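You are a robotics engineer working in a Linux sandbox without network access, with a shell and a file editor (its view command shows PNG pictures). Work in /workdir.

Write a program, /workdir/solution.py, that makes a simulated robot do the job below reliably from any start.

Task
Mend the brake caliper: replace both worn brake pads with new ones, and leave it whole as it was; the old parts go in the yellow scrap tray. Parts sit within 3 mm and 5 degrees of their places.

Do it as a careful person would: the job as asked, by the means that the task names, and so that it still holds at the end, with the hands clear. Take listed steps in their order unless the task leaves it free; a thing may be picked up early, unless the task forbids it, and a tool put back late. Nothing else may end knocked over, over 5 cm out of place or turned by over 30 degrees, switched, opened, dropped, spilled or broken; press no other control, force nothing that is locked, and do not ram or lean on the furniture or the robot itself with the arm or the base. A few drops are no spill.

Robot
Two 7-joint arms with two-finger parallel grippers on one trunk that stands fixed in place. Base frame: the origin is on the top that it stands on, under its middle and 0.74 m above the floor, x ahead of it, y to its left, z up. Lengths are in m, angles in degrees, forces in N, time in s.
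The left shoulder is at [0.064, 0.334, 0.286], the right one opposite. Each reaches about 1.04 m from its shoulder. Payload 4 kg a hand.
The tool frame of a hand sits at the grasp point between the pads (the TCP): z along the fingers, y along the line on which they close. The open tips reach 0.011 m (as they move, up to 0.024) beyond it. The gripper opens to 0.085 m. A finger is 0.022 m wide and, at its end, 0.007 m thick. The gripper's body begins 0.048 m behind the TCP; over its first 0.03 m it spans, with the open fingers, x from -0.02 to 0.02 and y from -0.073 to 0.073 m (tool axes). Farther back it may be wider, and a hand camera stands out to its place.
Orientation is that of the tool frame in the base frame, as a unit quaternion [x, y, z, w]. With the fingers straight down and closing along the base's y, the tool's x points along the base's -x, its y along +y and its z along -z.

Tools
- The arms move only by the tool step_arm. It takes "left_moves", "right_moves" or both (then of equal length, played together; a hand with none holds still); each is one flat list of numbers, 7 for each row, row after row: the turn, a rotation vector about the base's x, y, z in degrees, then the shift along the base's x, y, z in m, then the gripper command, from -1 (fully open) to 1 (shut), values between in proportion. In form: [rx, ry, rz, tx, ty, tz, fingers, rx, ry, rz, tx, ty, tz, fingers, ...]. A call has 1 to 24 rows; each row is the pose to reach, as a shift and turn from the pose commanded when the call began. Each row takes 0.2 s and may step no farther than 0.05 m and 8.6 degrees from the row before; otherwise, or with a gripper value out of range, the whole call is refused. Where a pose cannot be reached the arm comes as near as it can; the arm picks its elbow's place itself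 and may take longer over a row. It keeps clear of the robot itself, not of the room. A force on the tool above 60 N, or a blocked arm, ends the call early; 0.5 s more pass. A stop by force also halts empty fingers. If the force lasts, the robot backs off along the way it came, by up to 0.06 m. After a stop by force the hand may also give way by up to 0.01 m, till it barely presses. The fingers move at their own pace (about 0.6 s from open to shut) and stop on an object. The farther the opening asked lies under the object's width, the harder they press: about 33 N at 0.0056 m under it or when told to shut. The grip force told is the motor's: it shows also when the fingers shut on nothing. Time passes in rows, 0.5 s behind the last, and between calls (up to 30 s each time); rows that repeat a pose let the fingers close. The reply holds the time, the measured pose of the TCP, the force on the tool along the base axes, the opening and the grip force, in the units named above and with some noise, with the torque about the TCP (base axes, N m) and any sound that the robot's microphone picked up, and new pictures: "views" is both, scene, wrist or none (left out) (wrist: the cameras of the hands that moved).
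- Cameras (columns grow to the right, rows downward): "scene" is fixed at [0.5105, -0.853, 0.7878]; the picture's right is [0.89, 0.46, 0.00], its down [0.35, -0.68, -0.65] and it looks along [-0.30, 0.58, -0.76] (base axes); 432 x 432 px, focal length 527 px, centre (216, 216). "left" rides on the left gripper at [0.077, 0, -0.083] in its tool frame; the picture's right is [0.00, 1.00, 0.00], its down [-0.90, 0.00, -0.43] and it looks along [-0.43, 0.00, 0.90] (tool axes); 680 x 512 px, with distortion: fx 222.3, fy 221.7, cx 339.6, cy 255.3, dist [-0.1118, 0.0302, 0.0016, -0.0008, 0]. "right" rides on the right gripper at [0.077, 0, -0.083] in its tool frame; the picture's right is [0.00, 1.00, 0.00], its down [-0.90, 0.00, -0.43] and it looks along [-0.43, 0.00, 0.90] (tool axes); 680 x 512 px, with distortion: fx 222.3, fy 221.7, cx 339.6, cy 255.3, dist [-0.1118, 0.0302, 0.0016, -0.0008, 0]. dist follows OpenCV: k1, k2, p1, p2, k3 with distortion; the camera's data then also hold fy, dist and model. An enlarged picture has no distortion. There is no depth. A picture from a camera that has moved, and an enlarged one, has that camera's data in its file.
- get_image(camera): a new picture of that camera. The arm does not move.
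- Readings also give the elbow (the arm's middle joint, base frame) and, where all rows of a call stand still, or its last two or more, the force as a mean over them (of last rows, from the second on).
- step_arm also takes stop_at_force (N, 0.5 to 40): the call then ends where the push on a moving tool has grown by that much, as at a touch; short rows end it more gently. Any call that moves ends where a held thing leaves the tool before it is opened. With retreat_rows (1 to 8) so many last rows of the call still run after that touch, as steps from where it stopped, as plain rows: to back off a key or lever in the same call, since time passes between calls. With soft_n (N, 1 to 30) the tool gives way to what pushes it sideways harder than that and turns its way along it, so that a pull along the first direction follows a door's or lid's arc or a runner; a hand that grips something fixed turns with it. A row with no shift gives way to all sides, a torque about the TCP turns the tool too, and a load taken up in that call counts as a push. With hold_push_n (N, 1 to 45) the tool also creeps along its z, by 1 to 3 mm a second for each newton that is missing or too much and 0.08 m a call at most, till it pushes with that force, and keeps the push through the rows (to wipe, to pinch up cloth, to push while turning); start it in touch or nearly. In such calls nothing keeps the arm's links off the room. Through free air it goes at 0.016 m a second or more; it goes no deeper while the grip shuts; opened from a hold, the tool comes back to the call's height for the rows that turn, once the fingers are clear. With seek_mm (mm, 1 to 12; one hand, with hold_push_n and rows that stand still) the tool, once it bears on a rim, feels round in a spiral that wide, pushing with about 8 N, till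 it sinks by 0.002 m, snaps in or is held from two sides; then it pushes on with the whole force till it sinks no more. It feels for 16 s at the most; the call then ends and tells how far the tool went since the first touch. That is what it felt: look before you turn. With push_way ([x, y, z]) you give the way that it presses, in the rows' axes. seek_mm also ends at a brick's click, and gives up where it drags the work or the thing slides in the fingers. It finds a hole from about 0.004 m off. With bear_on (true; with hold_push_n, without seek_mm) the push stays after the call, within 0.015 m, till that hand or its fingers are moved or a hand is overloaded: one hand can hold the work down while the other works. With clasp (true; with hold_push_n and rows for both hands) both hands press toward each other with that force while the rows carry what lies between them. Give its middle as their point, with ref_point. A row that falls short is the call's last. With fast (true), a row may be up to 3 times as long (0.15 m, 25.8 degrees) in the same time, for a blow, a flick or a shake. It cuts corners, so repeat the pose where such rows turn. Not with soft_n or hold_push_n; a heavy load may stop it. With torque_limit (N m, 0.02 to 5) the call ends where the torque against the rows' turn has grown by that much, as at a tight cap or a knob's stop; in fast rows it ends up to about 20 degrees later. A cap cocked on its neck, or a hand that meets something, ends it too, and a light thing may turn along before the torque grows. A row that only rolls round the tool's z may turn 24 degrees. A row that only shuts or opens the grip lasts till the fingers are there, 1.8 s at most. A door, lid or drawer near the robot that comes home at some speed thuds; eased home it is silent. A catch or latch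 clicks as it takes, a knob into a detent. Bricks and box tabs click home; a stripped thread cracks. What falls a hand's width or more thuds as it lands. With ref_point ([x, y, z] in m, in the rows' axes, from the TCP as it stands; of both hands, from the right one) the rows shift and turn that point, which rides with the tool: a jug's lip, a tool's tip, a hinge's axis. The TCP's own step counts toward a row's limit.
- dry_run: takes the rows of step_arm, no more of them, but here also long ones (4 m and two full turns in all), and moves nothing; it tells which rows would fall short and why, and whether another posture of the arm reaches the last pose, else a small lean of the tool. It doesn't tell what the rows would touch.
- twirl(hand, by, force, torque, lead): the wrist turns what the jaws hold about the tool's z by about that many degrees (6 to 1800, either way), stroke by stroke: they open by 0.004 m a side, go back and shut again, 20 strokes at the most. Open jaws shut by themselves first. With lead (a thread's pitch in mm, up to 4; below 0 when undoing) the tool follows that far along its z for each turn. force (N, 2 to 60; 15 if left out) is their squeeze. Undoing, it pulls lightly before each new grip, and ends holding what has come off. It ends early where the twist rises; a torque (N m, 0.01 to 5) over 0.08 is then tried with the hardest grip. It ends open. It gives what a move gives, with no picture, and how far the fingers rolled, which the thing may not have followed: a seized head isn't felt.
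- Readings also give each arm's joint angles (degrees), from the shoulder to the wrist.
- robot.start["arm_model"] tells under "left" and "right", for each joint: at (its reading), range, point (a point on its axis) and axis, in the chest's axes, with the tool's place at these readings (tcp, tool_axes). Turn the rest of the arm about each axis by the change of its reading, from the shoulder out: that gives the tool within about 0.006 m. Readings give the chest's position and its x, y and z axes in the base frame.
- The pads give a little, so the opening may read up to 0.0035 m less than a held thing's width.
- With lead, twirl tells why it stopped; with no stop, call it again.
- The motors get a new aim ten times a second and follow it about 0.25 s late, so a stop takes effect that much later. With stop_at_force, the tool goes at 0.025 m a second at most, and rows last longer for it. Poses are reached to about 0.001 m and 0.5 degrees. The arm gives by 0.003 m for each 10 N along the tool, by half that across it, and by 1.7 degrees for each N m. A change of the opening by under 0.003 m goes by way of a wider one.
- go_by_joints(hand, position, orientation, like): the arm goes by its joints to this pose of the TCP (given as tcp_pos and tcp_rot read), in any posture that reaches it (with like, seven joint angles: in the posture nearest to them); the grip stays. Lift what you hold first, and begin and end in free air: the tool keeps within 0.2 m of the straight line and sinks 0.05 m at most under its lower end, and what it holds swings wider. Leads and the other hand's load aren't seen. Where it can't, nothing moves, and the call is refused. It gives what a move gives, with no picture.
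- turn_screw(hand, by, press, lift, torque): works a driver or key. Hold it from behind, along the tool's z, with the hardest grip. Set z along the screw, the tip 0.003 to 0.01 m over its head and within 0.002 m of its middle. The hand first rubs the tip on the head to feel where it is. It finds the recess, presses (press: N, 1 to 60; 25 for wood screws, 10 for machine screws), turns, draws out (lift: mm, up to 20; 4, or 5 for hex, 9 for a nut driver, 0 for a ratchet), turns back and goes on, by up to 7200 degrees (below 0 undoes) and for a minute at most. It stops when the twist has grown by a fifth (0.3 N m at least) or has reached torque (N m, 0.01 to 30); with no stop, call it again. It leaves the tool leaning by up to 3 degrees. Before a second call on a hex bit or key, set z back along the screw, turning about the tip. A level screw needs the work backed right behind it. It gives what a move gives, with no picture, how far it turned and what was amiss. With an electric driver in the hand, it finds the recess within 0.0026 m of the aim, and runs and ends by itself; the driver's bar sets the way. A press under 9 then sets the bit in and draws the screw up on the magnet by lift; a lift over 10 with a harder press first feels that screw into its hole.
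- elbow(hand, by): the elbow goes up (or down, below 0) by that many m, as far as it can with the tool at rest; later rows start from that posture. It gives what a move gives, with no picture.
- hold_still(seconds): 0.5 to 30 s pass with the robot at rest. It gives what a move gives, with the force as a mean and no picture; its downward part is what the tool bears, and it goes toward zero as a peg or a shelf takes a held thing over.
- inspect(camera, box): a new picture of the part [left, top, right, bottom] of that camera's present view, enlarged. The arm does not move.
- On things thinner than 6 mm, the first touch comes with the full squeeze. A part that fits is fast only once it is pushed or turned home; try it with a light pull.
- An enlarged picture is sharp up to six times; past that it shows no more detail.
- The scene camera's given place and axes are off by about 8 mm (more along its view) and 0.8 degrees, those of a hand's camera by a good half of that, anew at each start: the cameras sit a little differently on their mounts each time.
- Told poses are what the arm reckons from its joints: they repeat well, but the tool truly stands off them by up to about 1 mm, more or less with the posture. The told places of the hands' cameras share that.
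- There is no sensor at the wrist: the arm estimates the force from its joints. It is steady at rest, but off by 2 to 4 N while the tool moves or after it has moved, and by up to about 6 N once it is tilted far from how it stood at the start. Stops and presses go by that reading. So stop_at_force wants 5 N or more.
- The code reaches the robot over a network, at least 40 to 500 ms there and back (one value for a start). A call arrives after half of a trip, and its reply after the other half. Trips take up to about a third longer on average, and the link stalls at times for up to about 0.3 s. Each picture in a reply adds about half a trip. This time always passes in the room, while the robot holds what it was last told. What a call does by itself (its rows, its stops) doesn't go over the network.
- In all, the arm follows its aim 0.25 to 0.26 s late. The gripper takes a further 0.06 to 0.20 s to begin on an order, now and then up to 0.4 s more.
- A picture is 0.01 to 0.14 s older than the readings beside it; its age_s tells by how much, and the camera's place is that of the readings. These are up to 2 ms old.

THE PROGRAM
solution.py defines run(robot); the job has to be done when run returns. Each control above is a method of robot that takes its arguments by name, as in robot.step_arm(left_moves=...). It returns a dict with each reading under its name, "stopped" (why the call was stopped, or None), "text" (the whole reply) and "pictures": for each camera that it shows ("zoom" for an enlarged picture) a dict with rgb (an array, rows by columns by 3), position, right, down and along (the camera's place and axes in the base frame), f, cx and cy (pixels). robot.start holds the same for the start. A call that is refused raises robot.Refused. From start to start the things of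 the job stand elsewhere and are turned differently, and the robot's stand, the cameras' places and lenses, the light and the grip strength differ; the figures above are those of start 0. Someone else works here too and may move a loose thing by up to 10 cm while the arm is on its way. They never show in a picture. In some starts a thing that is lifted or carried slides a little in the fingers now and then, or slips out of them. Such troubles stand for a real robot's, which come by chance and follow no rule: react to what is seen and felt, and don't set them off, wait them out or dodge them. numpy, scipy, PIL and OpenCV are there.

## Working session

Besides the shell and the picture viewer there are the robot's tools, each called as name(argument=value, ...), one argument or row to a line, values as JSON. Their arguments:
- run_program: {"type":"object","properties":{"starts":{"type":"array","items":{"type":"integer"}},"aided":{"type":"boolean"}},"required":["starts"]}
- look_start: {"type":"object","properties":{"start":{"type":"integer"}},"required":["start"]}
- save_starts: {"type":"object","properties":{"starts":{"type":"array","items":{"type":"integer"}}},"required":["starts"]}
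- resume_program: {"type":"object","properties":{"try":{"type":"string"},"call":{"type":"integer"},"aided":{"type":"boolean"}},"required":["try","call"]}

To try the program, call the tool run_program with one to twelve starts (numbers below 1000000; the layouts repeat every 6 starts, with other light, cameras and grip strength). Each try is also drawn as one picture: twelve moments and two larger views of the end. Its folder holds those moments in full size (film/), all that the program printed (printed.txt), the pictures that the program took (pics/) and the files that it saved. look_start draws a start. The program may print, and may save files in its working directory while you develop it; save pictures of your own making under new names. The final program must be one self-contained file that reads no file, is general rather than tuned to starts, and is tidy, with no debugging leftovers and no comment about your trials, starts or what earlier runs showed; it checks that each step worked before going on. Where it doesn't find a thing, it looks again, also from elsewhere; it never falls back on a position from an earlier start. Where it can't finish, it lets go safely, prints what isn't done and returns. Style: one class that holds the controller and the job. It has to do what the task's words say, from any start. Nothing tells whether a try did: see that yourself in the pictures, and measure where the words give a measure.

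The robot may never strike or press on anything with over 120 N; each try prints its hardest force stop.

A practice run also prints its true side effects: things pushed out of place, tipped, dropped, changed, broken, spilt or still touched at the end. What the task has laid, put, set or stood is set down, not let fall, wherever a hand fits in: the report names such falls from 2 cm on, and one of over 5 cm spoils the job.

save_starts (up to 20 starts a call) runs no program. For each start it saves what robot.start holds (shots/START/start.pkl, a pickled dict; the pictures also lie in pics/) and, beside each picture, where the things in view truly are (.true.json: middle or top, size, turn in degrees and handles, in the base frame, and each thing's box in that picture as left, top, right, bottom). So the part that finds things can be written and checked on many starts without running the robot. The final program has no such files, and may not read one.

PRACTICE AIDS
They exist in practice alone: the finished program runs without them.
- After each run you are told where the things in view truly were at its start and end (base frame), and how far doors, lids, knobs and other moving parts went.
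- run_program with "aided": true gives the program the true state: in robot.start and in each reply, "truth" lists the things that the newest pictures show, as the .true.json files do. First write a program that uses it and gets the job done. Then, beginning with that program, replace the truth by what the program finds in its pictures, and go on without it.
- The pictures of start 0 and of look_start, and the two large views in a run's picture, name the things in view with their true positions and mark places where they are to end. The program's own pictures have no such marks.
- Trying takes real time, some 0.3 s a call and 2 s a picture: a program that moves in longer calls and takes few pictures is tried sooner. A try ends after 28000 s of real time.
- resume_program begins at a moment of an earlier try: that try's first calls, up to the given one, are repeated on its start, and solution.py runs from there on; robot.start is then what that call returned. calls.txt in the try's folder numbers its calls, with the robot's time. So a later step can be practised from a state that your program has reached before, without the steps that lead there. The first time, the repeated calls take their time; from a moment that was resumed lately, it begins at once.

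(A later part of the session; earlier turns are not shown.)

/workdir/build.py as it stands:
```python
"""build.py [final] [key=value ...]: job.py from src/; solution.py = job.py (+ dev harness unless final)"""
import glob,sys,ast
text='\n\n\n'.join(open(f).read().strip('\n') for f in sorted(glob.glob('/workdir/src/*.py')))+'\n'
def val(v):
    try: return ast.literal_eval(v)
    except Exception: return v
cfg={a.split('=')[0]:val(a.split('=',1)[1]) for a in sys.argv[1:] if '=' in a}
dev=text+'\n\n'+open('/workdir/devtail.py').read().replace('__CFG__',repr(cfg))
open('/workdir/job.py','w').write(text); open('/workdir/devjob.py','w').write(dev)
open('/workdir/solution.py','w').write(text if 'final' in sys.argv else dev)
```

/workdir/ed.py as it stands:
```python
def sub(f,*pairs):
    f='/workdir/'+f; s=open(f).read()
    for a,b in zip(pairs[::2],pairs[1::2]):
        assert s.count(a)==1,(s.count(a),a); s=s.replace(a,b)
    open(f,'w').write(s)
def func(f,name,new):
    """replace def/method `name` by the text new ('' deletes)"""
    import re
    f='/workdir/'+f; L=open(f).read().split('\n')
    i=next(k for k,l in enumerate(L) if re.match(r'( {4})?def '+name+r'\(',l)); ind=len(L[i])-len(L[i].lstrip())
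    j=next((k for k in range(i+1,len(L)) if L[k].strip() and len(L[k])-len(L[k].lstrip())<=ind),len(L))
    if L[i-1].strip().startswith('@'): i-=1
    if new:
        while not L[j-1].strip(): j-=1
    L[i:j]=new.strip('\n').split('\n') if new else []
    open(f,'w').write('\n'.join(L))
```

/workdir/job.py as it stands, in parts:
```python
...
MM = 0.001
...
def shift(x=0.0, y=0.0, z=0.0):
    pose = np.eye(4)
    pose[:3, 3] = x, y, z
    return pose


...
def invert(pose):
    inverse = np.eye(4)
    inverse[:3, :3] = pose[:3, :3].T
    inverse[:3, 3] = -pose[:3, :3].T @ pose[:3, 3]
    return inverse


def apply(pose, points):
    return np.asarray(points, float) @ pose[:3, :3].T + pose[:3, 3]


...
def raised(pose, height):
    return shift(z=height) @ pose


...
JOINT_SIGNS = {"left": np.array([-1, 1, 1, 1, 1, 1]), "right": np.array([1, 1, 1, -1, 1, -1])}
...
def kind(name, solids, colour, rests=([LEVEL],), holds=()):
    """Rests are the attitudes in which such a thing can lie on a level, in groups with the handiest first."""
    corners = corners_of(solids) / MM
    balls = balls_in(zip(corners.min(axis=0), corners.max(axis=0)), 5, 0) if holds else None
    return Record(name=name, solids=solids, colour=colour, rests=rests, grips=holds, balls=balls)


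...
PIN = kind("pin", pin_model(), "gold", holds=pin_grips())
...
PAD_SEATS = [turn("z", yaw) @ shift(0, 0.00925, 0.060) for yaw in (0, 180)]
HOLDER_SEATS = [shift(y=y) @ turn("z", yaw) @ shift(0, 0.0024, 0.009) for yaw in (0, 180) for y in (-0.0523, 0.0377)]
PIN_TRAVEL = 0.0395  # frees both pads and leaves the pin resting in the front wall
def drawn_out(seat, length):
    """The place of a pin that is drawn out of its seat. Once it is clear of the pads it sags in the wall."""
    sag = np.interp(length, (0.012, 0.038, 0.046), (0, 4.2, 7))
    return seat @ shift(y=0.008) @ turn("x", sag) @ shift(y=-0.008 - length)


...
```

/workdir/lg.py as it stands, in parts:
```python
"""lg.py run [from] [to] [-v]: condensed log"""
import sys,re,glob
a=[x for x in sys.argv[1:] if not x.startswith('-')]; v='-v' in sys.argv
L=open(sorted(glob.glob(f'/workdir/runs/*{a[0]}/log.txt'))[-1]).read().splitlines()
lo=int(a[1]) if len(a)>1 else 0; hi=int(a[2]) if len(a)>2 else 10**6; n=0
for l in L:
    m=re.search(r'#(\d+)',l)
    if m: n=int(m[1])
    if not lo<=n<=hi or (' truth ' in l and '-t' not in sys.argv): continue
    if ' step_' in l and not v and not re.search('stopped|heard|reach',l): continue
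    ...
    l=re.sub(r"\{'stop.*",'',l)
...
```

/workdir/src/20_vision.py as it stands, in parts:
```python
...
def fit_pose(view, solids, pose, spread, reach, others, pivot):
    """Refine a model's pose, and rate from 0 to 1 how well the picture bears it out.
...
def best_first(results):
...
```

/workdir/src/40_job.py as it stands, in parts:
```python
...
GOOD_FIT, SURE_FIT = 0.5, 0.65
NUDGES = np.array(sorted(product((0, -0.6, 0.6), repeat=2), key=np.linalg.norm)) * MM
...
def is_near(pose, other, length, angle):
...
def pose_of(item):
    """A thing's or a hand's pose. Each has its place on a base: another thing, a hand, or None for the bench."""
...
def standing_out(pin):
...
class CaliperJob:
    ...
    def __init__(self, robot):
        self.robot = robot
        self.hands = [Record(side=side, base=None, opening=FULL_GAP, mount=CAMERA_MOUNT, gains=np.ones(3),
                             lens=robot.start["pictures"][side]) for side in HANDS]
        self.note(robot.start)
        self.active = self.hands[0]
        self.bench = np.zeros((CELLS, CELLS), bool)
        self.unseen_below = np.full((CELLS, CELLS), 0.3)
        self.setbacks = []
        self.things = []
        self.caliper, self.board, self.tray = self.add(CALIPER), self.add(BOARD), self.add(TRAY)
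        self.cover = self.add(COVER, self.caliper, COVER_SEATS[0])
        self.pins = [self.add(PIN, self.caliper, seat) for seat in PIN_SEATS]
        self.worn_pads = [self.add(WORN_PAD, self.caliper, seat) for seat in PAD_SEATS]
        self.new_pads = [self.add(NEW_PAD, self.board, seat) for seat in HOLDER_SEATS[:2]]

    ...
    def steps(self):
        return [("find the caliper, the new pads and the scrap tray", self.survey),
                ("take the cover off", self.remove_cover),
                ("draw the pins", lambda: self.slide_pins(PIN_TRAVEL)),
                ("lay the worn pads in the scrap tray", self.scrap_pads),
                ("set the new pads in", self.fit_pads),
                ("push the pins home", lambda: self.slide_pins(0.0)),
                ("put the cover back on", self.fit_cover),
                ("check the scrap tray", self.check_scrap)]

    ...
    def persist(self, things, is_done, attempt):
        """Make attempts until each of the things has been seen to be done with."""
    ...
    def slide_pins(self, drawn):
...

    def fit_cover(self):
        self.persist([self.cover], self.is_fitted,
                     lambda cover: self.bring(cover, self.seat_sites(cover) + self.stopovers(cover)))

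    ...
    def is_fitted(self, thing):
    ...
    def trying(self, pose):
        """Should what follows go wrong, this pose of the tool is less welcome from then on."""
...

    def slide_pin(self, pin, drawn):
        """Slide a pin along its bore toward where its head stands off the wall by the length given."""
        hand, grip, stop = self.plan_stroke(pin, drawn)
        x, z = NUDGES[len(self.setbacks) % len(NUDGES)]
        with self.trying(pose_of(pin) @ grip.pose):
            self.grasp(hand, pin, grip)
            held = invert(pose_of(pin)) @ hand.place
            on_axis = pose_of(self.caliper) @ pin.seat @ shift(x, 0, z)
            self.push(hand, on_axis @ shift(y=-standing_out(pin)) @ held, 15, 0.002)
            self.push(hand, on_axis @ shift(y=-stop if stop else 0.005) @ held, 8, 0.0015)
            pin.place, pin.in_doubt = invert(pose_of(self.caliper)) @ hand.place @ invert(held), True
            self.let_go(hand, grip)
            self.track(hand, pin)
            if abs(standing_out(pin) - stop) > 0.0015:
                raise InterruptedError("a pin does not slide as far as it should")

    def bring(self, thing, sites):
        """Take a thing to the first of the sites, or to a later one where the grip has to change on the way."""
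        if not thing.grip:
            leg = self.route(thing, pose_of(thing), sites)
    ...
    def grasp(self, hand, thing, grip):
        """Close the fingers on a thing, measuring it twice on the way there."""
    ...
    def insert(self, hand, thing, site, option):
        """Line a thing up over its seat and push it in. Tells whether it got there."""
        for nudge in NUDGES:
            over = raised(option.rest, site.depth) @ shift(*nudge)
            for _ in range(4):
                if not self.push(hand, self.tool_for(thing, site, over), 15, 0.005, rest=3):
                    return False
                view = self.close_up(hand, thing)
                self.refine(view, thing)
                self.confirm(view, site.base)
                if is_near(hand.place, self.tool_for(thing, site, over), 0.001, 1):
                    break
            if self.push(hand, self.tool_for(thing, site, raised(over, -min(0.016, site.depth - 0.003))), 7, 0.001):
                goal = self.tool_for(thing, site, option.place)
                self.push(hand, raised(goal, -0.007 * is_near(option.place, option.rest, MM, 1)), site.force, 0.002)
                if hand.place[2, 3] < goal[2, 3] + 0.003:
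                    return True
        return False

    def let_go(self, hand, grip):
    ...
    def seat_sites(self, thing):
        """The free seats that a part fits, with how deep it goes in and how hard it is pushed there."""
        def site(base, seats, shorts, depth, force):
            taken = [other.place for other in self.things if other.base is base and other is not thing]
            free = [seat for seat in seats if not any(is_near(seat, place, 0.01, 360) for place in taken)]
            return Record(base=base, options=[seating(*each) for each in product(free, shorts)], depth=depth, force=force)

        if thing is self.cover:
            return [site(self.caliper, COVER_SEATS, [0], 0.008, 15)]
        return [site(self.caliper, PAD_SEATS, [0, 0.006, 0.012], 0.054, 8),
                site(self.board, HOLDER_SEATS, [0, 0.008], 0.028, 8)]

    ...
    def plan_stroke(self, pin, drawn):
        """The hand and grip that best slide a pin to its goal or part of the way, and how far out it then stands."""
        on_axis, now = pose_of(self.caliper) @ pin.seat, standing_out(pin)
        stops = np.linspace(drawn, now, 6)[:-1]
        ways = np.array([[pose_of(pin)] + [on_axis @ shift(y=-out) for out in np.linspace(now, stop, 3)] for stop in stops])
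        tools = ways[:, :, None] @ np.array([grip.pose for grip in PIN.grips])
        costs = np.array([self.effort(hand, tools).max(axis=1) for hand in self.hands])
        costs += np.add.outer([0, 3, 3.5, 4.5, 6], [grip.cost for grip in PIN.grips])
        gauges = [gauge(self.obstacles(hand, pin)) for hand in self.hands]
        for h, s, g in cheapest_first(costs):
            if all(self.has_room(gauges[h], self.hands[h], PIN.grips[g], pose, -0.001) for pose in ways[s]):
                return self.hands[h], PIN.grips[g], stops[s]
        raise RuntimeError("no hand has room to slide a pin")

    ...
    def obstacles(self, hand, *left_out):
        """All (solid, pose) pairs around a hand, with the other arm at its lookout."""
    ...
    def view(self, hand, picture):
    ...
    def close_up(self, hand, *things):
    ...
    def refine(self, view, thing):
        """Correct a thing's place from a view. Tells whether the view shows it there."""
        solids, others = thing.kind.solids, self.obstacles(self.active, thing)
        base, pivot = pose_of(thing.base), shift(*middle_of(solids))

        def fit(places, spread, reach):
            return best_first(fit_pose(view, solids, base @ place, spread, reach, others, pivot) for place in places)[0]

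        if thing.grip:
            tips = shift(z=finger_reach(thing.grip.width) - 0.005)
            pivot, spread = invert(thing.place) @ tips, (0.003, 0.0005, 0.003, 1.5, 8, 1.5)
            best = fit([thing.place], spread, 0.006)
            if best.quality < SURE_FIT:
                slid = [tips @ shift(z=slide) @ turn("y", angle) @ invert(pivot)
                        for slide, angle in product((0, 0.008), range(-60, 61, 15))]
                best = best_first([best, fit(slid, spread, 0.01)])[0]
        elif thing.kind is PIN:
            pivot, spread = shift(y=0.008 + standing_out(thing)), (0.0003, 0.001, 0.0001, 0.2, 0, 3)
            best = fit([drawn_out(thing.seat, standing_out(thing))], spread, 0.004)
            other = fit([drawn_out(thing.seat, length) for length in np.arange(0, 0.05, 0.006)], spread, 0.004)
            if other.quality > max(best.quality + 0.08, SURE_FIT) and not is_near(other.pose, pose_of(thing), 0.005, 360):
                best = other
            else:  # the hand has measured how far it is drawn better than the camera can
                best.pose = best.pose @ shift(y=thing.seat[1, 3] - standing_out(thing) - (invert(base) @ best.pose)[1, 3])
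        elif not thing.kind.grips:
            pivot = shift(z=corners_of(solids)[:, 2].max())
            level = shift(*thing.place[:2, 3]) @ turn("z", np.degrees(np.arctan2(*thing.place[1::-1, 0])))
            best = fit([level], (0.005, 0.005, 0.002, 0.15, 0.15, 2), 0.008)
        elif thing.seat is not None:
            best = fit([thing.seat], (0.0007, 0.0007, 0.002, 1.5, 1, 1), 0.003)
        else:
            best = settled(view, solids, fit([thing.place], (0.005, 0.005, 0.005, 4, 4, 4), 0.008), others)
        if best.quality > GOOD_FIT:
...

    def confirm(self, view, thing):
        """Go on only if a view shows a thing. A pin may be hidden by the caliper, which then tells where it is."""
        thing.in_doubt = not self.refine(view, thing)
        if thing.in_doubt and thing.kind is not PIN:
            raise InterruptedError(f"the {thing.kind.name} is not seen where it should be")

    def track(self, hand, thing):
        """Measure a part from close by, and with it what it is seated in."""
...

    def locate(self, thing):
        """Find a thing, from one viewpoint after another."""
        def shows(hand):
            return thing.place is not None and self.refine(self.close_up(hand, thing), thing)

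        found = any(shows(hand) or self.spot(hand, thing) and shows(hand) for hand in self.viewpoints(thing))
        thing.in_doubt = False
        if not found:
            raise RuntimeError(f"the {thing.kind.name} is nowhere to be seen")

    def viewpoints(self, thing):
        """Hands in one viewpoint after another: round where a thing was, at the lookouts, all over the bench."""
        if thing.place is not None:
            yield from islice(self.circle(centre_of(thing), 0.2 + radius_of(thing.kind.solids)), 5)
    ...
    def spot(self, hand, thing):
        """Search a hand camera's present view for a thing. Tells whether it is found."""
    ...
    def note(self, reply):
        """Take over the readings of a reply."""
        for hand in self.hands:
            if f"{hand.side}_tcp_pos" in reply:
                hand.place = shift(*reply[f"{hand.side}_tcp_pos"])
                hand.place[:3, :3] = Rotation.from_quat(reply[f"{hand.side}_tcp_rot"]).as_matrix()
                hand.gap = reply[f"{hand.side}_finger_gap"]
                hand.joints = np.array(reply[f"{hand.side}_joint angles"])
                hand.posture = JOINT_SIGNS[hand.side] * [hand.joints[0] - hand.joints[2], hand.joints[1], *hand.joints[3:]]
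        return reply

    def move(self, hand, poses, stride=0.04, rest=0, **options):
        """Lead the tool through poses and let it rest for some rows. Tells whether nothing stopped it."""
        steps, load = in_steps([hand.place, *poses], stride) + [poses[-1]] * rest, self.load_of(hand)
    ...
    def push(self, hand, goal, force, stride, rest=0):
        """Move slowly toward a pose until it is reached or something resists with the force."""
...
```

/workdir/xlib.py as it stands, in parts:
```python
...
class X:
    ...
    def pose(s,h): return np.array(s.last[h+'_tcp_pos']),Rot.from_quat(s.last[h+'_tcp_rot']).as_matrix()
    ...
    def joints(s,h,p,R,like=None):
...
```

```bash
cd /workdir
cat > tmp/e.py <<'E'
from ed import *
F='src/40_job.py'
sub(F,'''        self.setbacks = []
        self.things = []
''','''        self.setbacks = []
        self.things = []
''',
'''        self.note(robot.start)
        self.active''','''        self.cover_is_fast = True
        self.note(robot.start)
        self.active''',
'''("draw the pins", lambda: self.slide_pins(PIN_TRAVEL))''','''("draw the pins", self.draw_pins)''',
'''("push the pins home", lambda: self.slide_pins(0.0))''','''("push the pins home", self.push_pins)''',
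'''        self.persist([self.cover], self.is_fitted,
''','''        self.persist([self.cover], lambda cover: self.is_fitted(cover) and self.cover_is_fast,
''',
'''                if hand.place[2, 3] < goal[2, 3] + 0.003:
                    return True
        return False
''','''                if hand.place[2, 3] < goal[2, 3] + 0.003 and (thing is not self.cover or self.snap_on(hand)):
                    return True
        return False

    def snap_on(self, hand):
        """Bear down on the cover, each time harder, until it is heard to snap on. Tells whether it has."""
        for force in (15, 25):
            self.move(hand, [hand.place], rest=8, hold_push_n=force, push_way=[0, 0, -1])
            if self.cover_is_fast:
                break
        self.move(hand, [hand.place], rest=8, hold_push_n=5, push_way=[0, 0, -1])
        return self.cover_is_fast
''',
'''self.push(hand, raised(goal, -0.007 * is_near(option.place, option.rest, MM, 1)), site.force, 0.002)''',
'''self.push(hand, raised(goal, -0.007 * is_near(option.place, option.rest, MM, 1)), 8, 0.002)''',
'''        """The free seats that a part fits, with how deep it goes in and how hard it is pushed there."""
        def site(base, seats, shorts, depth, force):''','''        """The free seats that a part fits, with how deep it goes into them."""
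        def site(base, seats, shorts, depth):''',
''', depth=depth, force=force)''',''', depth=depth)''',
'''[0], 0.008, 15)]
        return [site(self.caliper, PAD_SEATS, [0, 0.006, 0.012], 0.054, 8),
                site(self.board, HOLDER_SEATS, [0, 0.008], 0.028, 8)]''','''[0], 0.008)]
        return [site(self.caliper, PAD_SEATS, [0, 0.006, 0.012], 0.054), site(self.board, HOLDER_SEATS, [0, 0.008], 0.028)]''',
'''                hand.posture = JOINT_SIGNS[hand.side] * [hand.joints[0] - hand.joints[2], hand.joints[1], *hand.joints[3:]]
''','''                hand.posture = JOINT_SIGNS[hand.side] * [hand.joints[0] - hand.joints[2], hand.joints[1], *hand.joints[3:]]
        heard = str(reply.get("heard"))
        if "snap" in heard or "pop" in heard:
            self.cover_is_fast = heard.rfind("snap") > heard.rfind("pop")
''',
'''        elif thing.kind is PIN:
            pivot, spread = shift(y=0.008 + standing_out(thing)), (0.0003, 0.001, 0.0001, 0.2, 0, 3)
            best = fit([drawn_out(thing.seat, standing_out(thing))], spread, 0.004)
            other = fit([drawn_out(thing.seat, length) for length in np.arange(0, 0.05, 0.006)], spread, 0.004)
            if other.quality > max(best.quality + 0.08, SURE_FIT) and not is_near(other.pose, pose_of(thing), 0.005, 360):
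                best = other
            else:  # the hand has measured how far it is drawn better than the camera can
                best.pose = best.pose @ shift(y=thing.seat[1, 3] - standing_out(thing) - (invert(base) @ best.pose)[1, 3])
''','',
'''        """Correct a thing's place from a view. Tells whether the view shows it there."""
''','''        """Correct a thing's place from a view. Tells whether the view shows it there."""
        if thing.kind is PIN:
            return self.refine_pin(view, thing)
''',
'''    def confirm(self, view, thing):
        """Go on only if a view shows a thing. A pin may be hidden by the caliper, which then tells where it is."""
''','''    def refine_pin(self, view, pin):
        """Correct how a pin stands in its bore. Tells whether the view shows how far it is drawn.

        Only a view from the side does, and less exactly than the hand has measured it in sliding the pin.
        """
        base, length, others = pose_of(self.caliper), standing_out(pin), self.obstacles(self.active, pin)
        eye = apply(invert(pose_of(pin)), view.pose[:3, 3])
        from_side = abs(eye[1]) < 0.45 * np.linalg.norm(eye)
        best = best_first(fit_pose(view, PIN.solids, base @ drawn_out(pin.seat, out), (0.0003, 0.002, 0.0001, 0.2, 0, 3),
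                                   0.004, others, shift(y=0.008 + out))
                          for out in [length, *np.arange(0, 0.05 * from_side, 0.006)])[0]
        place = invert(base) @ best.pose
        surplus = pin.seat[1, 3] - place[1, 3] - length
        if from_side and abs(surplus) > 0.002:
            if best.quality > SURE_FIT:
                pin.place = place
            return best.quality > SURE_FIT
        if best.quality > GOOD_FIT:
            pin.place = place @ shift(y=surplus)
        return from_side and best.quality > GOOD_FIT

    def confirm(self, view, thing):
        """Go on only if a view shows a thing. A pin may be hidden by the caliper, which then tells where it is."""
''',
'''        raise RuntimeError("no hand has room to slide a pin")''','''        pin.in_doubt = True
        raise InterruptedError("no hand has room to slide a pin")''',
)
func(F,'slide_pins','''
    def draw_pins(self):
        self.persist(self.pins, lambda pin: standing_out(pin) > PIN_TRAVEL - 0.0015, lambda pin: self.slide_pin(pin, PIN_TRAVEL))
''')
sub(F,'''    def fit_cover(self):''','''    def push_pins(self):
        self.persist(self.pins, lambda pin: standing_out(pin) < 0.001, lambda pin: self.slide_pin(pin, 0.0))

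    def fit_cover(self):''')
func(F,'slide_pin','''
    def slide_pin(self, pin, drawn):
        """Slide a pin along its bore toward where its head stands off the wall by the length given."""
        hand, grip, stop = self.plan_stroke(pin, drawn)
        x, z = NUDGES[len(self.setbacks) % len(NUDGES)]
        with self.trying(pose_of(pin) @ grip.pose):
            self.grasp(hand, pin, grip)
            held = invert(pose_of(pin)) @ hand.place
            on_axis = pose_of(self.caliper) @ pin.seat @ shift(x, 0, z)
            self.push(hand, on_axis @ shift(y=-standing_out(pin)) @ held, 15, 0.002)
            resisted = not self.push(hand, on_axis @ shift(y=-stop if stop else 0.007) @ held, 8, 0.0015)
            pin.place, pin.in_doubt = invert(pose_of(self.caliper)) @ hand.place @ invert(held), True
            if not stop and resisted and standing_out(pin) < 0.005:  # nothing but the wall can stop it there
                pin.place = pin.seat
            self.let_go(hand, grip)
            self.track(hand, pin)
            if abs(standing_out(pin) - stop) > 0.003:
                raise InterruptedError("a pin does not slide as far as it should")
''')
func(F,'locate','''
    def locate(self, thing):
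        """Find a thing, from one viewpoint after another."""
        def shows(hand):
            if thing.seat is not None:
                self.refine(self.close_up(hand, thing.base), thing.base)
            return thing.place is not None and self.refine(self.close_up(hand, thing), thing)

        found = any(shows(hand) or self.spot(hand, thing) and shows(hand) for hand in self.viewpoints(thing))
        thing.in_doubt = False
        if not found:
            raise RuntimeError(f"the {thing.kind.name} is nowhere to be seen")
''')
E
python3 - < tmp/e.py && python3 build.py hook=/workdir/hook_drop.py && python3 -c "import devjob" && grep -n "def standing_out" -A2 src/40_job.py
```

```text
42:def standing_out(pin):
43-    return max(pin.seat[1, 3] - pin.place[1, 3], 0.0)
44-
```

run_program(
  starts=[19,25,22,100,101,104,106,108,109,111],
  aided=true,
)

```text
start 19: the program ran to its end; ended at 507 s after 298 calls; force stops 0; side effects: none; picture: runs/025_start19/film.png
truly, at the start (base frame, m): brake caliper middle [0.201, 0.264, 0.056], turned -98.0 degrees; new brake pad middle [0.114, 0.557, 0.039], turned -103.0 degrees; new brake pad middle [0.201, 0.537, 0.039], turned -103.0 degrees; pad pin middle [0.193, 0.286, 0.098], turned -98.0 degrees; pad pin middle [0.187, 0.245, 0.098], turned -98.0 degrees; dust cover middle [0.201, 0.264, 0.116], turned -98.0 degrees; yellow scrap tray top [0.232, 0.002, 0.004], turned -119.0 degrees; brake caliper leaflet middle [0.483, 0.207, 0.133], turned -89.0 degrees; yellow scrap tray middle [0.232, 0.002, 0.02], turned -119.0 degrees; teal t-shirt middle [0.515, 0.892, 0.038], its own corners (two of the hem, then the upper outer ends) [[0.387, 0.941, 0.006], [0.457, 0.784, 0.006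], [0.534, 0.811, 0.018], [0.478, 0.945, 0.005]], the middle of its top edge [0.558, 0.81, 0.008], 13% lying open; washing basket middle [0.393, 0.884, 0.043], turned -90.0 degrees; brake pad board middle [0.165, 0.545, 0.016], turned -103.0 degrees; teal t-shirt middle [0.263, 0.882, 0.04], its own corners (two of the hem, then the upper outer ends) [[0.328, 0.902, 0.006], [0.316, 0.912, 0.006], [0.348, 0.877, 0.005], [0.299, 0.997, 0.044]], the middle of its top edge [0.215, 0.914, 0.08], 12% lying open
truly, at the end (base frame, m): brake caliper middle [0.201, 0.263, 0.056], turned -98.0 degrees; new brake pad middle [0.207, 0.263, 0.09], turned -98.0 degrees; new brake pad middle [0.194, 0.264, 0.09], turned 82.0 degrees; pad pin middle [0.193, 0.286, 0.098], turned -98.0 degrees; pad pin middle [0.187, 0.244, 0.098], turned -98.0 degrees; dust cover middle [0.201, 0.263, 0.116], turned -98.0 degrees; worn brake pad middle [0.198, 0.023, 0.007], turned 121.0 degrees; worn brake pad middle [0.264, -0.018, 0.007], turned 120.0 degrees; yellow scrap tray top [0.232, 0.002, 0.004], turned -119.0 degrees; brake caliper leaflet middle [0.483, 0.207, 0.133], turned -89.0 degrees

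start 25: the program ran to its end; ended at 563 s after 299 calls; force stops 0; side effects: none; picture: runs/025_start25/film.png
truly, at the start (base frame, m): brake caliper middle [0.201, 0.264, 0.056], turned -98.0 degrees; new brake pad middle [0.114, 0.557, 0.039], turned -103.0 degrees; new brake pad middle [0.201, 0.537, 0.039], turned -103.0 degrees; pad pin middle [0.193, 0.286, 0.098], turned -98.0 degrees; pad pin middle [0.187, 0.245, 0.098], turned -98.0 degrees; dust cover middle [0.201, 0.264, 0.116], turned -98.0 degrees; yellow scrap tray top [0.232, 0.002, 0.004], turned -119.0 degrees; brake caliper leaflet middle [0.483, 0.207, 0.133], turned -89.0 degrees; yellow scrap tray middle [0.232, 0.002, 0.02], turned -119.0 degrees; brake pad board middle [0.165, 0.545, 0.016], turned -103.0 degrees
truly, at the end (base frame, m): brake caliper middle [0.201, 0.264, 0.056], turned -98.0 degrees; new brake pad middle [0.207, 0.263, 0.09], turned -98.0 degrees; new brake pad middle [0.195, 0.264, 0.09], turned 82.0 degrees; pad pin middle [0.193, 0.285, 0.098], turned -98.0 degrees; pad pin middle [0.187, 0.244, 0.098], turned -98.0 degrees; dust cover middle [0.201, 0.264, 0.116], turned -97.0 degrees; worn brake pad middle [0.2, 0.023, 0.007], turned 120.0 degrees; worn brake pad middle [0.264, -0.017, 0.007], turned 120.0 degrees; yellow scrap tray top [0.232, 0.002, 0.004], turned -119.0 degrees; brake caliper leaflet middle [0.483, 0.207, 0.133], turned -89.0 degrees

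start 22: the program ran to its end; ended at 397 s after 232 calls; force stops 0; side effects: none; picture: runs/025_start22/film.png
truly, at the start (base frame, m): brake caliper middle [0.208, -0.311, 0.056], turned 83.0 degrees; new brake pad middle [0.26, -0.584, 0.039], turned 87.0 degrees; new brake pad middle [0.17, -0.579, 0.039], turned 87.0 degrees; pad pin middle [0.216, -0.333, 0.098], turned 83.0 degrees; pad pin middle [0.221, -0.292, 0.098], turned 83.0 degrees; dust cover middle [0.208, -0.311, 0.116], turned 83.0 degrees; yellow scrap tray top [0.206, -0.013, 0.004], turned 84.0 degrees; brake pad board middle [0.207, -0.581, 0.016], turned 87.0 degrees
truly, at the end (base frame, m): brake caliper middle [0.208, -0.311, 0.056], turned 83.0 degrees; new brake pad middle [0.201, -0.31, 0.09], turned 83.0 degrees; new brake pad middle [0.214, -0.312, 0.09], turned -97.0 degrees; pad pin middle [0.216, -0.332, 0.098], turned 83.0 degrees; pad pin middle [0.221, -0.291, 0.098], turned 83.0 degrees; dust cover middle [0.208, -0.311, 0.116], turned 83.0 degrees; worn brake pad middle [0.168, -0.009, 0.007], turned -97.0 degrees; worn brake pad middle [0.244, -0.015, 0.007], turned -126.0 degrees; yellow scrap tray top [0.206, -0.013, 0.004], turned 84.0 degrees

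start 100: the program ran to its end; ended at 407 s after 186 calls; force stops 0; side effects: brk worn was dropped, not set down; picture: runs/025_start100/film.png
truly, at the start (base frame, m): brake caliper middle [0.208, -0.311, 0.056], turned 83.0 degrees; new brake pad middle [0.26, -0.584, 0.039], turned 87.0 degrees; new brake pad middle [0.17, -0.579, 0.039], turned 87.0 degrees; pad pin middle [0.216, -0.333, 0.098], turned 83.0 degrees; pad pin middle [0.221, -0.292, 0.098], turned 83.0 degrees; dust cover middle [0.208, -0.311, 0.116], turned 83.0 degrees; yellow scrap tray top [0.206, -0.013, 0.004], turned 84.0 degrees; brake pad board middle [0.207, -0.581, 0.016], turned 87.0 degrees; yellow scrap tray middle [0.206, -0.013, 0.02], turned 84.0 degrees
truly, at the end (base frame, m): brake caliper middle [0.208, -0.311, 0.056], turned 83.0 degrees; new brake pad middle [0.26, -0.584, 0.039], turned 87.0 degrees; new brake pad middle [0.17, -0.579, 0.039], turned 87.0 degrees; pad pin middle [0.256, -0.337, 0.096], turned 84.0 degrees; pad pin middle [0.26, -0.296, 0.096], turned 82.0 degrees; dust cover middle [0.081, -0.198, 0.01], turned 90.0 degrees; worn brake pad middle [0.132, -0.11, 0.003], turned 145.0 degrees; worn brake pad middle [0.216, -0.312, 0.09], turned -97.0 degrees; yellow scrap tray top [0.203, 0.01, 0.004], turned 77.0 degrees
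Stopped, as no hand can get at the worn pad. Not done: lay the worn pads in the scrap tray; set the new pads in; push the pins home; put the cover back on; check the scrap tray.

start 101: the program ran to its end; ended at 775 s after 415 calls; force stops 0; side effects: none; picture: runs/025_start101/film.png
truly, at the start (base frame, m): brake caliper middle [0.204, 0.25, 0.056], turned -98.0 degrees; new brake pad middle [0.111, 0.536, 0.039], turned -86.0 degrees; new brake pad middle [0.201, 0.542, 0.039], turned -86.0 degrees; pad pin middle [0.196, 0.273, 0.098], turned -98.0 degrees; pad pin middle [0.19, 0.231, 0.098], turned -98.0 degrees; dust cover middle [0.204, 0.25, 0.116], turned -98.0 degrees; yellow scrap tray top [0.195, -0.015, 0.004], turned -88.0 degrees; brake caliper leaflet middle [0.462, 0.219, 0.133], turned -87.0 degrees; yellow scrap tray middle [0.195, -0.015, 0.02], turned -88.0 degrees; brake pad board middle [0.164, 0.539, 0.016], turned -86.0 degrees
truly, at the end (base frame, m): brake caliper middle [0.204, 0.25, 0.056], turned -98.0 degrees; new brake pad middle [0.21, 0.249, 0.09], turned -98.0 degrees; new brake pad middle [0.197, 0.251, 0.09], turned 82.0 degrees; pad pin middle [0.196, 0.273, 0.098], turned -99.0 degrees; pad pin middle [0.19, 0.231, 0.098], turned -98.0 degrees; dust cover middle [0.204, 0.25, 0.116], turned -98.0 degrees; worn brake pad middle [0.157, -0.016, 0.007], turned 121.0 degrees; worn brake pad middle [0.236, -0.018, 0.007], turned 31.0 degrees; yellow scrap tray top [0.195, -0.017, 0.004], turned -89.0 degrees; brake caliper leaflet middle [0.462, 0.219, 0.133], turned -87.0 degrees

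start 104: the program ran to its end; ended at 534 s after 261 calls; force stops 0; side effects: none; picture: runs/025_start104/film.png
truly, at the start (base frame, m): brake caliper middle [0.207, 0.28, 0.056], turned -66.0 degrees; new brake pad middle [0.12, 0.556, 0.039], turned -90.0 degrees; new brake pad middle [0.21, 0.555, 0.039], turned -90.0 degrees; pad pin middle [0.188, 0.295, 0.098], turned -66.0 degrees; pad pin middle [0.205, 0.257, 0.098], turned -66.0 degrees; dust cover middle [0.207, 0.28, 0.116], turned -66.0 degrees; yellow scrap tray top [0.185, 0.01, 0.004], turned -110.0 degrees; brake caliper leaflet middle [0.472, 0.195, 0.133], turned -103.0 degrees; yellow scrap tray middle [0.185, 0.01, 0.02], turned -110.0 degrees; brake pad board middle [0.173, 0.556, 0.016], turned -90.0 degrees; washing basket middle [0.393, 0.884, 0.043], turned -90.0 degrees; teal t-shirt middle [0.515, 0.892, 0.038], its own corners (two of the hem, then the upper outer ends) [[0.387, 0.941, 0.006], [0.457, 0.784, 0.006], [0.534, 0.811, 0.018], [0.478, 0.945, 0.005]], the middle of its top edge [0.558, 0.81, 0.008], 13% lying open; teal t-shirt middle [0.263, 0.882, 0.04], its own corners (two of the hem, then the upper outer ends) [[0.328, 0.902, 0.006], [0.316, 0.912, 0.006], [0.348, 0.877, 0.005], [0.299, 0.997, 0.044]], the middle of its top edge [0.215, 0.914, 0.08], 12% lying open
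truly, at the end (base frame, m): brake caliper middle [0.207, 0.28, 0.056], turned -66.0 degrees; new brake pad middle [0.12, 0.556, 0.039], turned -90.0 degrees; new brake pad middle [0.21, 0.555, 0.039], turned -90.0 degrees; pad pin middle [0.151, 0.279, 0.096], turned -68.0 degrees; pad pin middle [0.168, 0.241, 0.096], turned -67.0 degrees; dust cover middle [0.076, 0.196, 0.01], turned -90.0 degrees; worn brake pad middle [0.145, 0.027, 0.007], turned -159.0 degrees; worn brake pad middle [0.139, 0.197, 0.003], turned -134.0 degrees; yellow scrap tray top [0.185, 0.009, 0.004], turned -110.0 degrees; brake caliper leaflet middle [0.472, 0.195, 0.133], turned -103.0 degrees
Stopped, as no hand can get at the worn pad. Not done: lay the worn pads in the scrap tray; set the new pads in; push the pins home; put the cover back on; check the scrap tray.

start 106: the program ran to its end; ended at 365 s after 208 calls; force stops 4, the hardest at 74 N; side effects: none; picture: runs/025_start106/film.png
truly, at the start (base frame, m): brake caliper middle [0.208, -0.311, 0.056], turned 83.0 degrees; new brake pad middle [0.26, -0.584, 0.039], turned 87.0 degrees; new brake pad middle [0.17, -0.579, 0.039], turned 87.0 degrees; pad pin middle [0.216, -0.333, 0.098], turned 83.0 degrees; pad pin middle [0.221, -0.292, 0.098], turned 83.0 degrees; dust cover middle [0.208, -0.311, 0.116], turned 83.0 degrees; yellow scrap tray top [0.206, -0.013, 0.004], turned 84.0 degrees; brake pad board middle [0.207, -0.581, 0.016], turned 87.0 degrees; yellow scrap tray middle [0.206, -0.013, 0.02], turned 84.0 degrees
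truly, at the end (base frame, m): brake caliper middle [0.208, -0.311, 0.056], turned 83.0 degrees; new brake pad middle [0.26, -0.584, 0.039], turned 87.0 degrees; new brake pad middle [0.17, -0.579, 0.039], turned 87.0 degrees; pad pin middle [0.256, -0.337, 0.096], turned 83.0 degrees; pad pin middle [0.261, -0.296, 0.096], turned 82.0 degrees; dust cover middle [0.078, -0.19, 0.01], turned 79.0 degrees; worn brake pad middle [0.171, -0.009, 0.007], turned -96.0 degrees; worn brake pad middle [0.161, -0.008, 0.012], turned 83.0 degrees; yellow scrap tray top [0.206, -0.013, 0.004], turned 84.0 degrees
Stopped, as the worn pad is nowhere to be seen. Not done: lay the worn pads in the scrap tray; set the new pads in; push the pins home; put the cover back on; check the scrap tray.

start 108: the program ran to its end; ended at 964 s after 494 calls; force stops 0; side effects: none; picture: runs/025_start108/film.png
truly, at the start (base frame, m): brake caliper middle [0.228, -0.302, 0.056], turned 95.0 degrees; new brake pad middle [0.249, -0.606, 0.039], turned 80.0 degrees; new brake pad middle [0.16, -0.592, 0.039], turned 80.0 degrees; pad pin middle [0.241, -0.322, 0.098], turned 95.0 degrees; pad pin middle [0.237, -0.28, 0.098], turned 95.0 degrees; dust cover middle [0.228, -0.302, 0.116], turned 95.0 degrees; yellow scrap tray top [0.233, -0.022, 0.004], turned 57.0 degrees; brake pad board middle [0.197, -0.598, 0.016], turned 80.0 degrees; yellow scrap tray middle [0.233, -0.022, 0.02], turned 57.0 degrees
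truly, at the end (base frame, m): brake caliper middle [0.228, -0.302, 0.056], turned 95.0 degrees; new brake pad middle [0.235, -0.301, 0.09], turned -84.0 degrees; new brake pad middle [0.222, -0.302, 0.09], turned 95.0 degrees; pad pin middle [0.241, -0.322, 0.098], turned 96.0 degrees; pad pin middle [0.237, -0.28, 0.098], turned 95.0 degrees; dust cover middle [0.228, -0.302, 0.116], turned -85.0 degrees; worn brake pad middle [0.264, -0.042, 0.007], turned 56.0 degrees; worn brake pad middle [0.202, -0.002, 0.007], turned 57.0 degrees; yellow scrap tray top [0.233, -0.022, 0.004], turned 57.0 degrees

start 109: the program ran to its end; ended at 155 s after 99 calls; force stops 0; side effects: brk cover is still touched; picture: runs/025_start109/film.png
truly, at the start (base frame, m): brake caliper middle [0.201, 0.264, 0.056], turned -98.0 degrees; new brake pad middle [0.114, 0.557, 0.039], turned -103.0 degrees; new brake pad middle [0.201, 0.537, 0.039], turned -103.0 degrees; pad pin middle [0.193, 0.286, 0.098], turned -98.0 degrees; pad pin middle [0.187, 0.245, 0.098], turned -98.0 degrees; dust cover middle [0.201, 0.264, 0.116], turned -98.0 degrees; yellow scrap tray top [0.232, 0.002, 0.004], turned -119.0 degrees; brake caliper leaflet middle [0.483, 0.207, 0.133], turned -89.0 degrees; yellow scrap tray middle [0.232, 0.002, 0.02], turned -119.0 degrees; brake pad board middle [0.165, 0.545, 0.016], turned -103.0 degrees; teal t-shirt middle [0.515, 0.892, 0.038], its own corners (two of the hem, then the upper outer ends) [[0.387, 0.941, 0.006], [0.457, 0.784, 0.006], [0.534, 0.811, 0.018], [0.478, 0.945, 0.005]], the middle of its top edge [0.558, 0.81, 0.008], 13% lying open; washing basket middle [0.393, 0.884, 0.043], turned -90.0 degrees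; teal t-shirt middle [0.263, 0.882, 0.04], its own corners (two of the hem, then the upper outer ends) [[0.328, 0.902, 0.006], [0.316, 0.912, 0.006], [0.348, 0.877, 0.005], [0.299, 0.997, 0.044]], the middle of its top edge [0.215, 0.914, 0.08], 12% lying open
truly, at the end (base frame, m): brake caliper middle [0.201, 0.264, 0.056], turned -98.0 degrees; new brake pad middle [0.114, 0.557, 0.039], turned -103.0 degrees; new brake pad middle [0.201, 0.537, 0.039], turned -103.0 degrees; pad pin middle [0.193, 0.286, 0.098], turned -98.0 degrees; pad pin middle [0.187, 0.245, 0.098], turned -98.0 degrees; dust cover middle [0.085, 0.207, 0.052], turned -126.0 degrees; worn brake pad middle [0.209, 0.262, 0.09], turned -98.0 degrees; worn brake pad middle [0.192, 0.265, 0.09], turned 82.0 degrees; yellow scrap tray top [0.232, 0.002, 0.004], turned -119.0 degrees; yellow scrap tray middle [0.232, 0.002, 0.02], turned -119.0 degrees; brake pad board middle [0.165, 0.545, 0.016], turned -103.0 degrees; brake caliper leaflet middle [0.483, 0.207, 0.133], turned -89.0 degrees
Stopped, as the right arm does not get to its lookout. Not done: take the cover off; draw the pins; lay the worn pads in the scrap tray; set the new pads in; push the pins home; put the cover back on; check the scrap tray.
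The hands are not clear, as the right arm does not get to its lookout.

start 111: the program ran to its end; ended at 571 s after 320 calls; force stops 0; side effects: none; picture: runs/025_start111/film.png
truly, at the start (base frame, m): brake caliper middle [0.32, 0.211, 0.056], turned 169.0 degrees; new brake pad middle [0.559, 0.261, 0.039], turned -171.0 degrees; new brake pad middle [0.572, 0.172, 0.039], turned -171.0 degrees; pad pin middle [0.344, 0.218, 0.098], turned 169.0 degrees; pad pin middle [0.302, 0.226, 0.098], turned 169.0 degrees; dust cover middle [0.32, 0.211, 0.116], turned 169.0 degrees; yellow scrap tray top [0.064, 0.166, 0.004], turned 178.0 degrees; brake caliper leaflet middle [0.319, -0.088, 0.133], turned 174.0 degrees; brake pad board middle [0.567, 0.209, 0.016], turned -171.0 degrees
truly, at the end (base frame, m): brake caliper middle [0.32, 0.211, 0.056], turned 169.0 degrees; new brake pad middle [0.321, 0.218, 0.09], turned -11.0 degrees; new brake pad middle [0.319, 0.205, 0.09], turned 169.0 degrees; pad pin middle [0.343, 0.218, 0.098], turned 170.0 degrees; pad pin middle [0.302, 0.226, 0.098], turned 169.0 degrees; dust cover middle [0.32, 0.211, 0.116], turned -11.0 degrees; worn brake pad middle [0.065, 0.205, 0.007], turned 58.0 degrees; worn brake pad middle [0.062, 0.126, 0.007], turned -92.0 degrees; yellow scrap tray top [0.061, 0.166, 0.004], turned 179.0 degrees; brake caliper leaflet middle [0.319, -0.088, 0.133], turned 174.0 degrees
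```

```bash
cd /workdir
cp -r src tmp/src_v2; python3 sm.py 025 2>/dev/null | cut -c1-700; python3 lg.py 025_start109 30 99 -v 2>/dev/null | cut -c1-170 | tail -62
```

```text
025_start100 s1 ** DROP cover from [  79.8 -199.9   89.8] #35|s1 cover keeps slipping out of fingers #38|s3 ** DROP worn pad from [ 223.1 -259.5  184. ] #89|s3 worn pad keeps slipping out of fingers #92|s3 no hand can get at worn pad #98 x29
025_start101 s1 ** DROP cover from [204.5 251.3 227.5] #34|s1 cover keeps slipping out of fingers #37|s3 ** DROP worn pad from [211.8 237.4 194. ] #132|s3 worn pad keeps slipping out of fingers #135|s3 ** DROP worn pad from [238.2  31.5  99.6] #171|s3 worn pad keeps slipping out of fingers #174|s4 ** DROP new pad from [209.2 249.6 187. ] #211|s4 new pad keeps slipping out of fingers #214|s4 ** DROP new pad from [263.2 370.8 150.4] #250|s4 new pad keeps slipping out of fingers #253|s6 ** DROP cover from [ 68.3 147.9  88.8] #370|s6 cover keeps slipping out of fingers #373
025_start104 s1 ** DROP cover from [ 79.7 200.2  94.9] #35|s1 cover keeps slipping out of fingers #38|s3 ** DROP worn pad from [232.9 220.8 176.5] #88|s3 worn pad keeps slipping out of fingers #91|s3 ** DROP worn pad from [261.3  96.1 118.3] #151|s3 worn pad keeps slipping out of fingers #154|s3 no hand can get at worn pad #160 x24|s3 worn pad keeps slipping out of fingers #244|s3 no hand can get at worn pad #254 x2
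025_start106 s1 ** DROP cover from [  79.7 -199.8  114.8] #35|s1 cover keeps slipping out of fingers #38|s3 ** DROP worn pad from [ 198.6 -309.5  141.2] #86|s3 worn pad keeps slipping out of fingers #89|s3 worn pad is not seen where it should be #123|s3 RuntimeError worn pad is nowhere to be seen #205
025_start108 s1 ** DROP cover from [ 228.4 -303.2  167.8] #32|s1 cover keeps slipping out of fingers #35|s3 ** DROP worn pad from [ 218.6 -302.9  141.3] #102|s3 worn pad keeps slipping out of fingers #105|s3 ** DROP worn pad from [ 236.3 -301.1  145.7] #138|s3 worn pad keeps slipping out of fingers #141|s4 ** DROP new pad from [ 247.7 -606.8   89.7] #174|s4 new pad keeps slipping out of fingers #177|s4 ** DROP new pad from [ 241.8 -476.3  151.7] #214|s4 new pad keeps slipping out of fingers #217 x6|s6 ** DROP cover from [ 120.2 -159.5  100.1] #426|s6 cover keeps slipping out of fingers #429|s6 cover is not seen where it should be #439
025_start109 s1 caliper is not seen where it should be #28 x3|s1 ** DROP cover from [ 87.  210.  118.6] #58|s1 cover keeps slipping out of fingers #61 x2|s1 RuntimeError right arm does not get to its lookout #96 x2
025_start111 s1 ** DROP cover from [219.8  99.  120. ] #36|s1 cover keeps slipping out of fingers #39|s3 ** DROP worn pad from [219.1 155.9 137.5] #90|s3 worn pad keeps slipping out of fingers #93|s3 ** DROP worn pad from [236.  166.2 151.7] #134|s3 worn pad keeps slipping out of fingers #137|s4 ** DROP new pad from [558.9 260.9 108.4] #174|s4 new pad keeps slipping out of fingers #177|s4 ** DROP new pad from [320.2 204.5 196. ] #223|s4 new pad keeps slipping out of fingers #226|s6 ** DROP cover from [224.5 102.9 119.4] #278|s6 cover keeps slipping out of fingers #281
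025_start19 
025_start22 
025_start25 
#61 step_1 l t=92.7 p=[64.4 192.9 112.6] F=[-1.0 2.4 -0.4] gap=30.0
!! InterruptedError the cover keeps slipping out of the fingers
locate cover
#62 step_4 l t=94.1 p=[59 190.8 187.6] F=[-0.9 0.3 -2.2] gap=30.0
#63 hold_0 r t=95.1 p=[359.8 -249.8 470] F=[0.0 -1.2 -2.0] gap=85.2 seconds=0.5
#64 refine cover FAIL q=0.06 cm=0.48 q0=0.06 d=[6.2 -4.8 -0.8 -0.2 -0 -0.4] place=[58.8 204.5 0 0 0 0]
spot left cover
#66 found cover q=0.82 [89 201 22] up [5 0 100] cpu 8 TRUE (89 208 10 y-108 t0)
#67 refine cover ok q=0.75 cm=0.96 q0=0.75 d=[-0.1 -0 0.1 -0.1 -0.1 0] place=[89.4 200.1 12.1 -1.9 1.5 72.3]
bring cover
route cover
-> left w=36 cost=0.4 z=[13 37 -92] to bench [80 140 0] up [0 0 100] z [-21 37 -91] cpu 0
grasp left cover
#68 step_4 l t=105.4 p=[82.4 180.6 72.5] F=[2.3 1.2 0.5] gap=44.9
#69 step_1 l t=106.1 p=[82.3 180.6 73] F=[1.5 1.2 0.5] gap=44.9
#70 refine cover ok q=0.95 cm=0.98 q0=0.95 d=[3.2 3 0.4 0.4 -2.3 -0.2] place=[87.5 204.1 12.3 -0.1 -0.2 72.1]
#71 step_6 l t=108.3 p=[82.4 187.6 59] F=[0.4 0.7 0.4] gap=44.9 saf=10
#72 refine cover ok q=0.95 cm=0.99 q0=0.95 d=[-0.2 -0 0.1 0.1 -0.3 -0] place=[87.4 203.9 12.4 0.2 -0.4 72.1]
#73 step_6 l t=110.5 p=[84.3 195.3 40.9] F=[-1.1 -1.1 0.3] gap=44.9 saf=10
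#74 step_1 l t=112.0 p=[84.2 195.5 41.2] F=[-0.8 -1.0 0.4] gap=36.0
lift left cover
#75 step_15 l t=115.9 p=[83.7 195.3 110.5] F=[-0.7 1.7 -0.2] gap=0.0 saf=25 stopped in row 15 (left hand): the held thing left the tool; the commanded pose is now the
#76 step_1 l t=117.0 p=[83.7 195.4 110.5] F=[-0.6 1.7 -0.3] gap=30.0
!! InterruptedError the cover keeps slipping out of the fingers
locate cover
#77 step_3 l t=118.2 p=[87.2 189.5 187.3] F=[-0.2 -0.6 -0.7] gap=30.0
#78 hold_0 r t=119.3 p=[359.8 -249.8 469.9] F=[-1.8 -2.0 0.0] gap=85.2 seconds=0.5
#79 refine cover FAIL q=0.15 cm=0.67 q0=0.15 d=[-0.8 -4.8 1.3 -0.2 -0.2 1.5] place=[86.9 203.6 0 0 0 0]
spot left cover
#81 found cover q=0.82 [86 200 18] up [2 -4 -100] cpu 9 TRUE (85 206 10 y-126 t0)
#82 refine cover ok q=0.76 cm=0.97 q0=0.76 d=[-0.7 0 2.2 1.2 -0.5 -0.1] place=[85.3 199.2 10.7 -1.1 0.4 54.2]
bring cover
route cover
-> right w=36 cost=0.0 z=[5 5 -100] to bench [80 140 0] up [0 0 100] z [-9 0 -100] cpu 0
grasp right cover
#83 step_14 l t=132.6 p=[359.9 250.5 470.3] F=[-0.2 0.1 0.8] gap=30.0
#84 step_19 r t=137.1 p=[82 196.6 71.6] F=[-0.9 -3.5 -1.5] gap=45.1
#85 step_1 r t=137.9 p=[82.4 196.7 72] F=[-0.1 -1.6 -0.1] gap=45.1
#86 refine cover ok q=0.78 cm=0.99 q0=0.76 d=[5.5 4.8 -10.4 0.8 -0.8 -0.4] place=[84.6 206.2 0 -0 0 53.8]
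#87 step_8 r t=140.5 p=[82.9 203.3 45.2] F=[-3.1 -0.8 0.7] gap=45.1 saf=10
#88 refine cover ok q=0.89 cm=0.99 q0=0.88 d=[-0.4 -0.3 -0.2 -0 0 0.2] place=[84.6 205.8 0 -0 0 53.9]
#89 step_5 r t=142.5 p=[84 205 26.4] F=[-1.0 -4.1 -0.8] gap=45.1 saf=10
#90 step_3 r t=143.6 p=[83 204.3 24.2] F=[-2.1 -1.1 -0.7] gap=45.1 saf=6
#91 step_1 r t=145.1 p=[83 204.4 24.3] F=[-2.1 -1.2 -1.5] gap=36.0
lift right cover
#92 step_15 r t=147.6 p=[83.4 204.3 66.5] F=[-2.8 -1.9 -1.6] gap=36.0 saf=25 {'right hand out of reach, approached as far as the arm can': 'row 10 (row 10: the arm would 
#93 refine cover ok q=0.85 cm=0.99 q0=0.85 d=[-0.1 0.4 -0.2 -0.2 0.3 0.1] place=[-0.3 0.1 24.6 179.6 -0.5 8.7]
route cover
-> right w=36 cost=0.0 held to bench [80 140 0] up [0 0 100] z [-10 -0 -100] cpu 0
put_down right cover
#94 step_2 r t=149.0 p=[83.5 204.3 66.4] F=[-3.5 -1.5 -1.4] gap=36.0 {'right hand out of reach, approached as far as the arm can': 'row 1 (row 1: the arm would meet the o
#95 step_18 r t=149.7 p=[83.5 204.3 66.5] F=[-3.2 -1.2 -1.3] gap=36.0 {'right hand out of reach, approached as far as the arm can': 'row 1 (row 1: the arm would meet the 
#96 step_21 r t=151.0 p=[83.5 204.3 66.5] F=[-3.3 -0.6 -1.8] gap=36.0 saf=15 {'right hand out of reach, approached as far as the arm can': 'row 1 (row 1: the arm would me
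!! RuntimeError the right arm does not get to its lookout
bring cover
route cover
-> right w=36 cost=0.0 held to bench [80 140 0] up [0 0 100] z [-10 -0 -100] cpu 0
put_down right cover
#97 step_2 r t=152.6 p=[83.5 204.3 66.5] F=[-3.2 -0.4 -1.4] gap=36.0 {'right hand out of reach, approached as far as the arm can': 'row 1 (row 1: the arm would meet the o
#98 step_18 r t=153.4 p=[83.5 204.3 66.5] F=[-3.3 -0.7 -1.3] gap=36.0 {'right hand out of reach, approached as far as the arm can': 'row 1 (row 1: the arm would meet the 
#99 step_21 r t=154.7 p=[83.5 204.3 66.5] F=[-2.3 -1.3 -1.0] gap=36.0 saf=15 {'right hand out of reach, approached as far as the arm can': 'row 1 (row 1: the arm would me
!! RuntimeError the right arm does not get to its lookout
```

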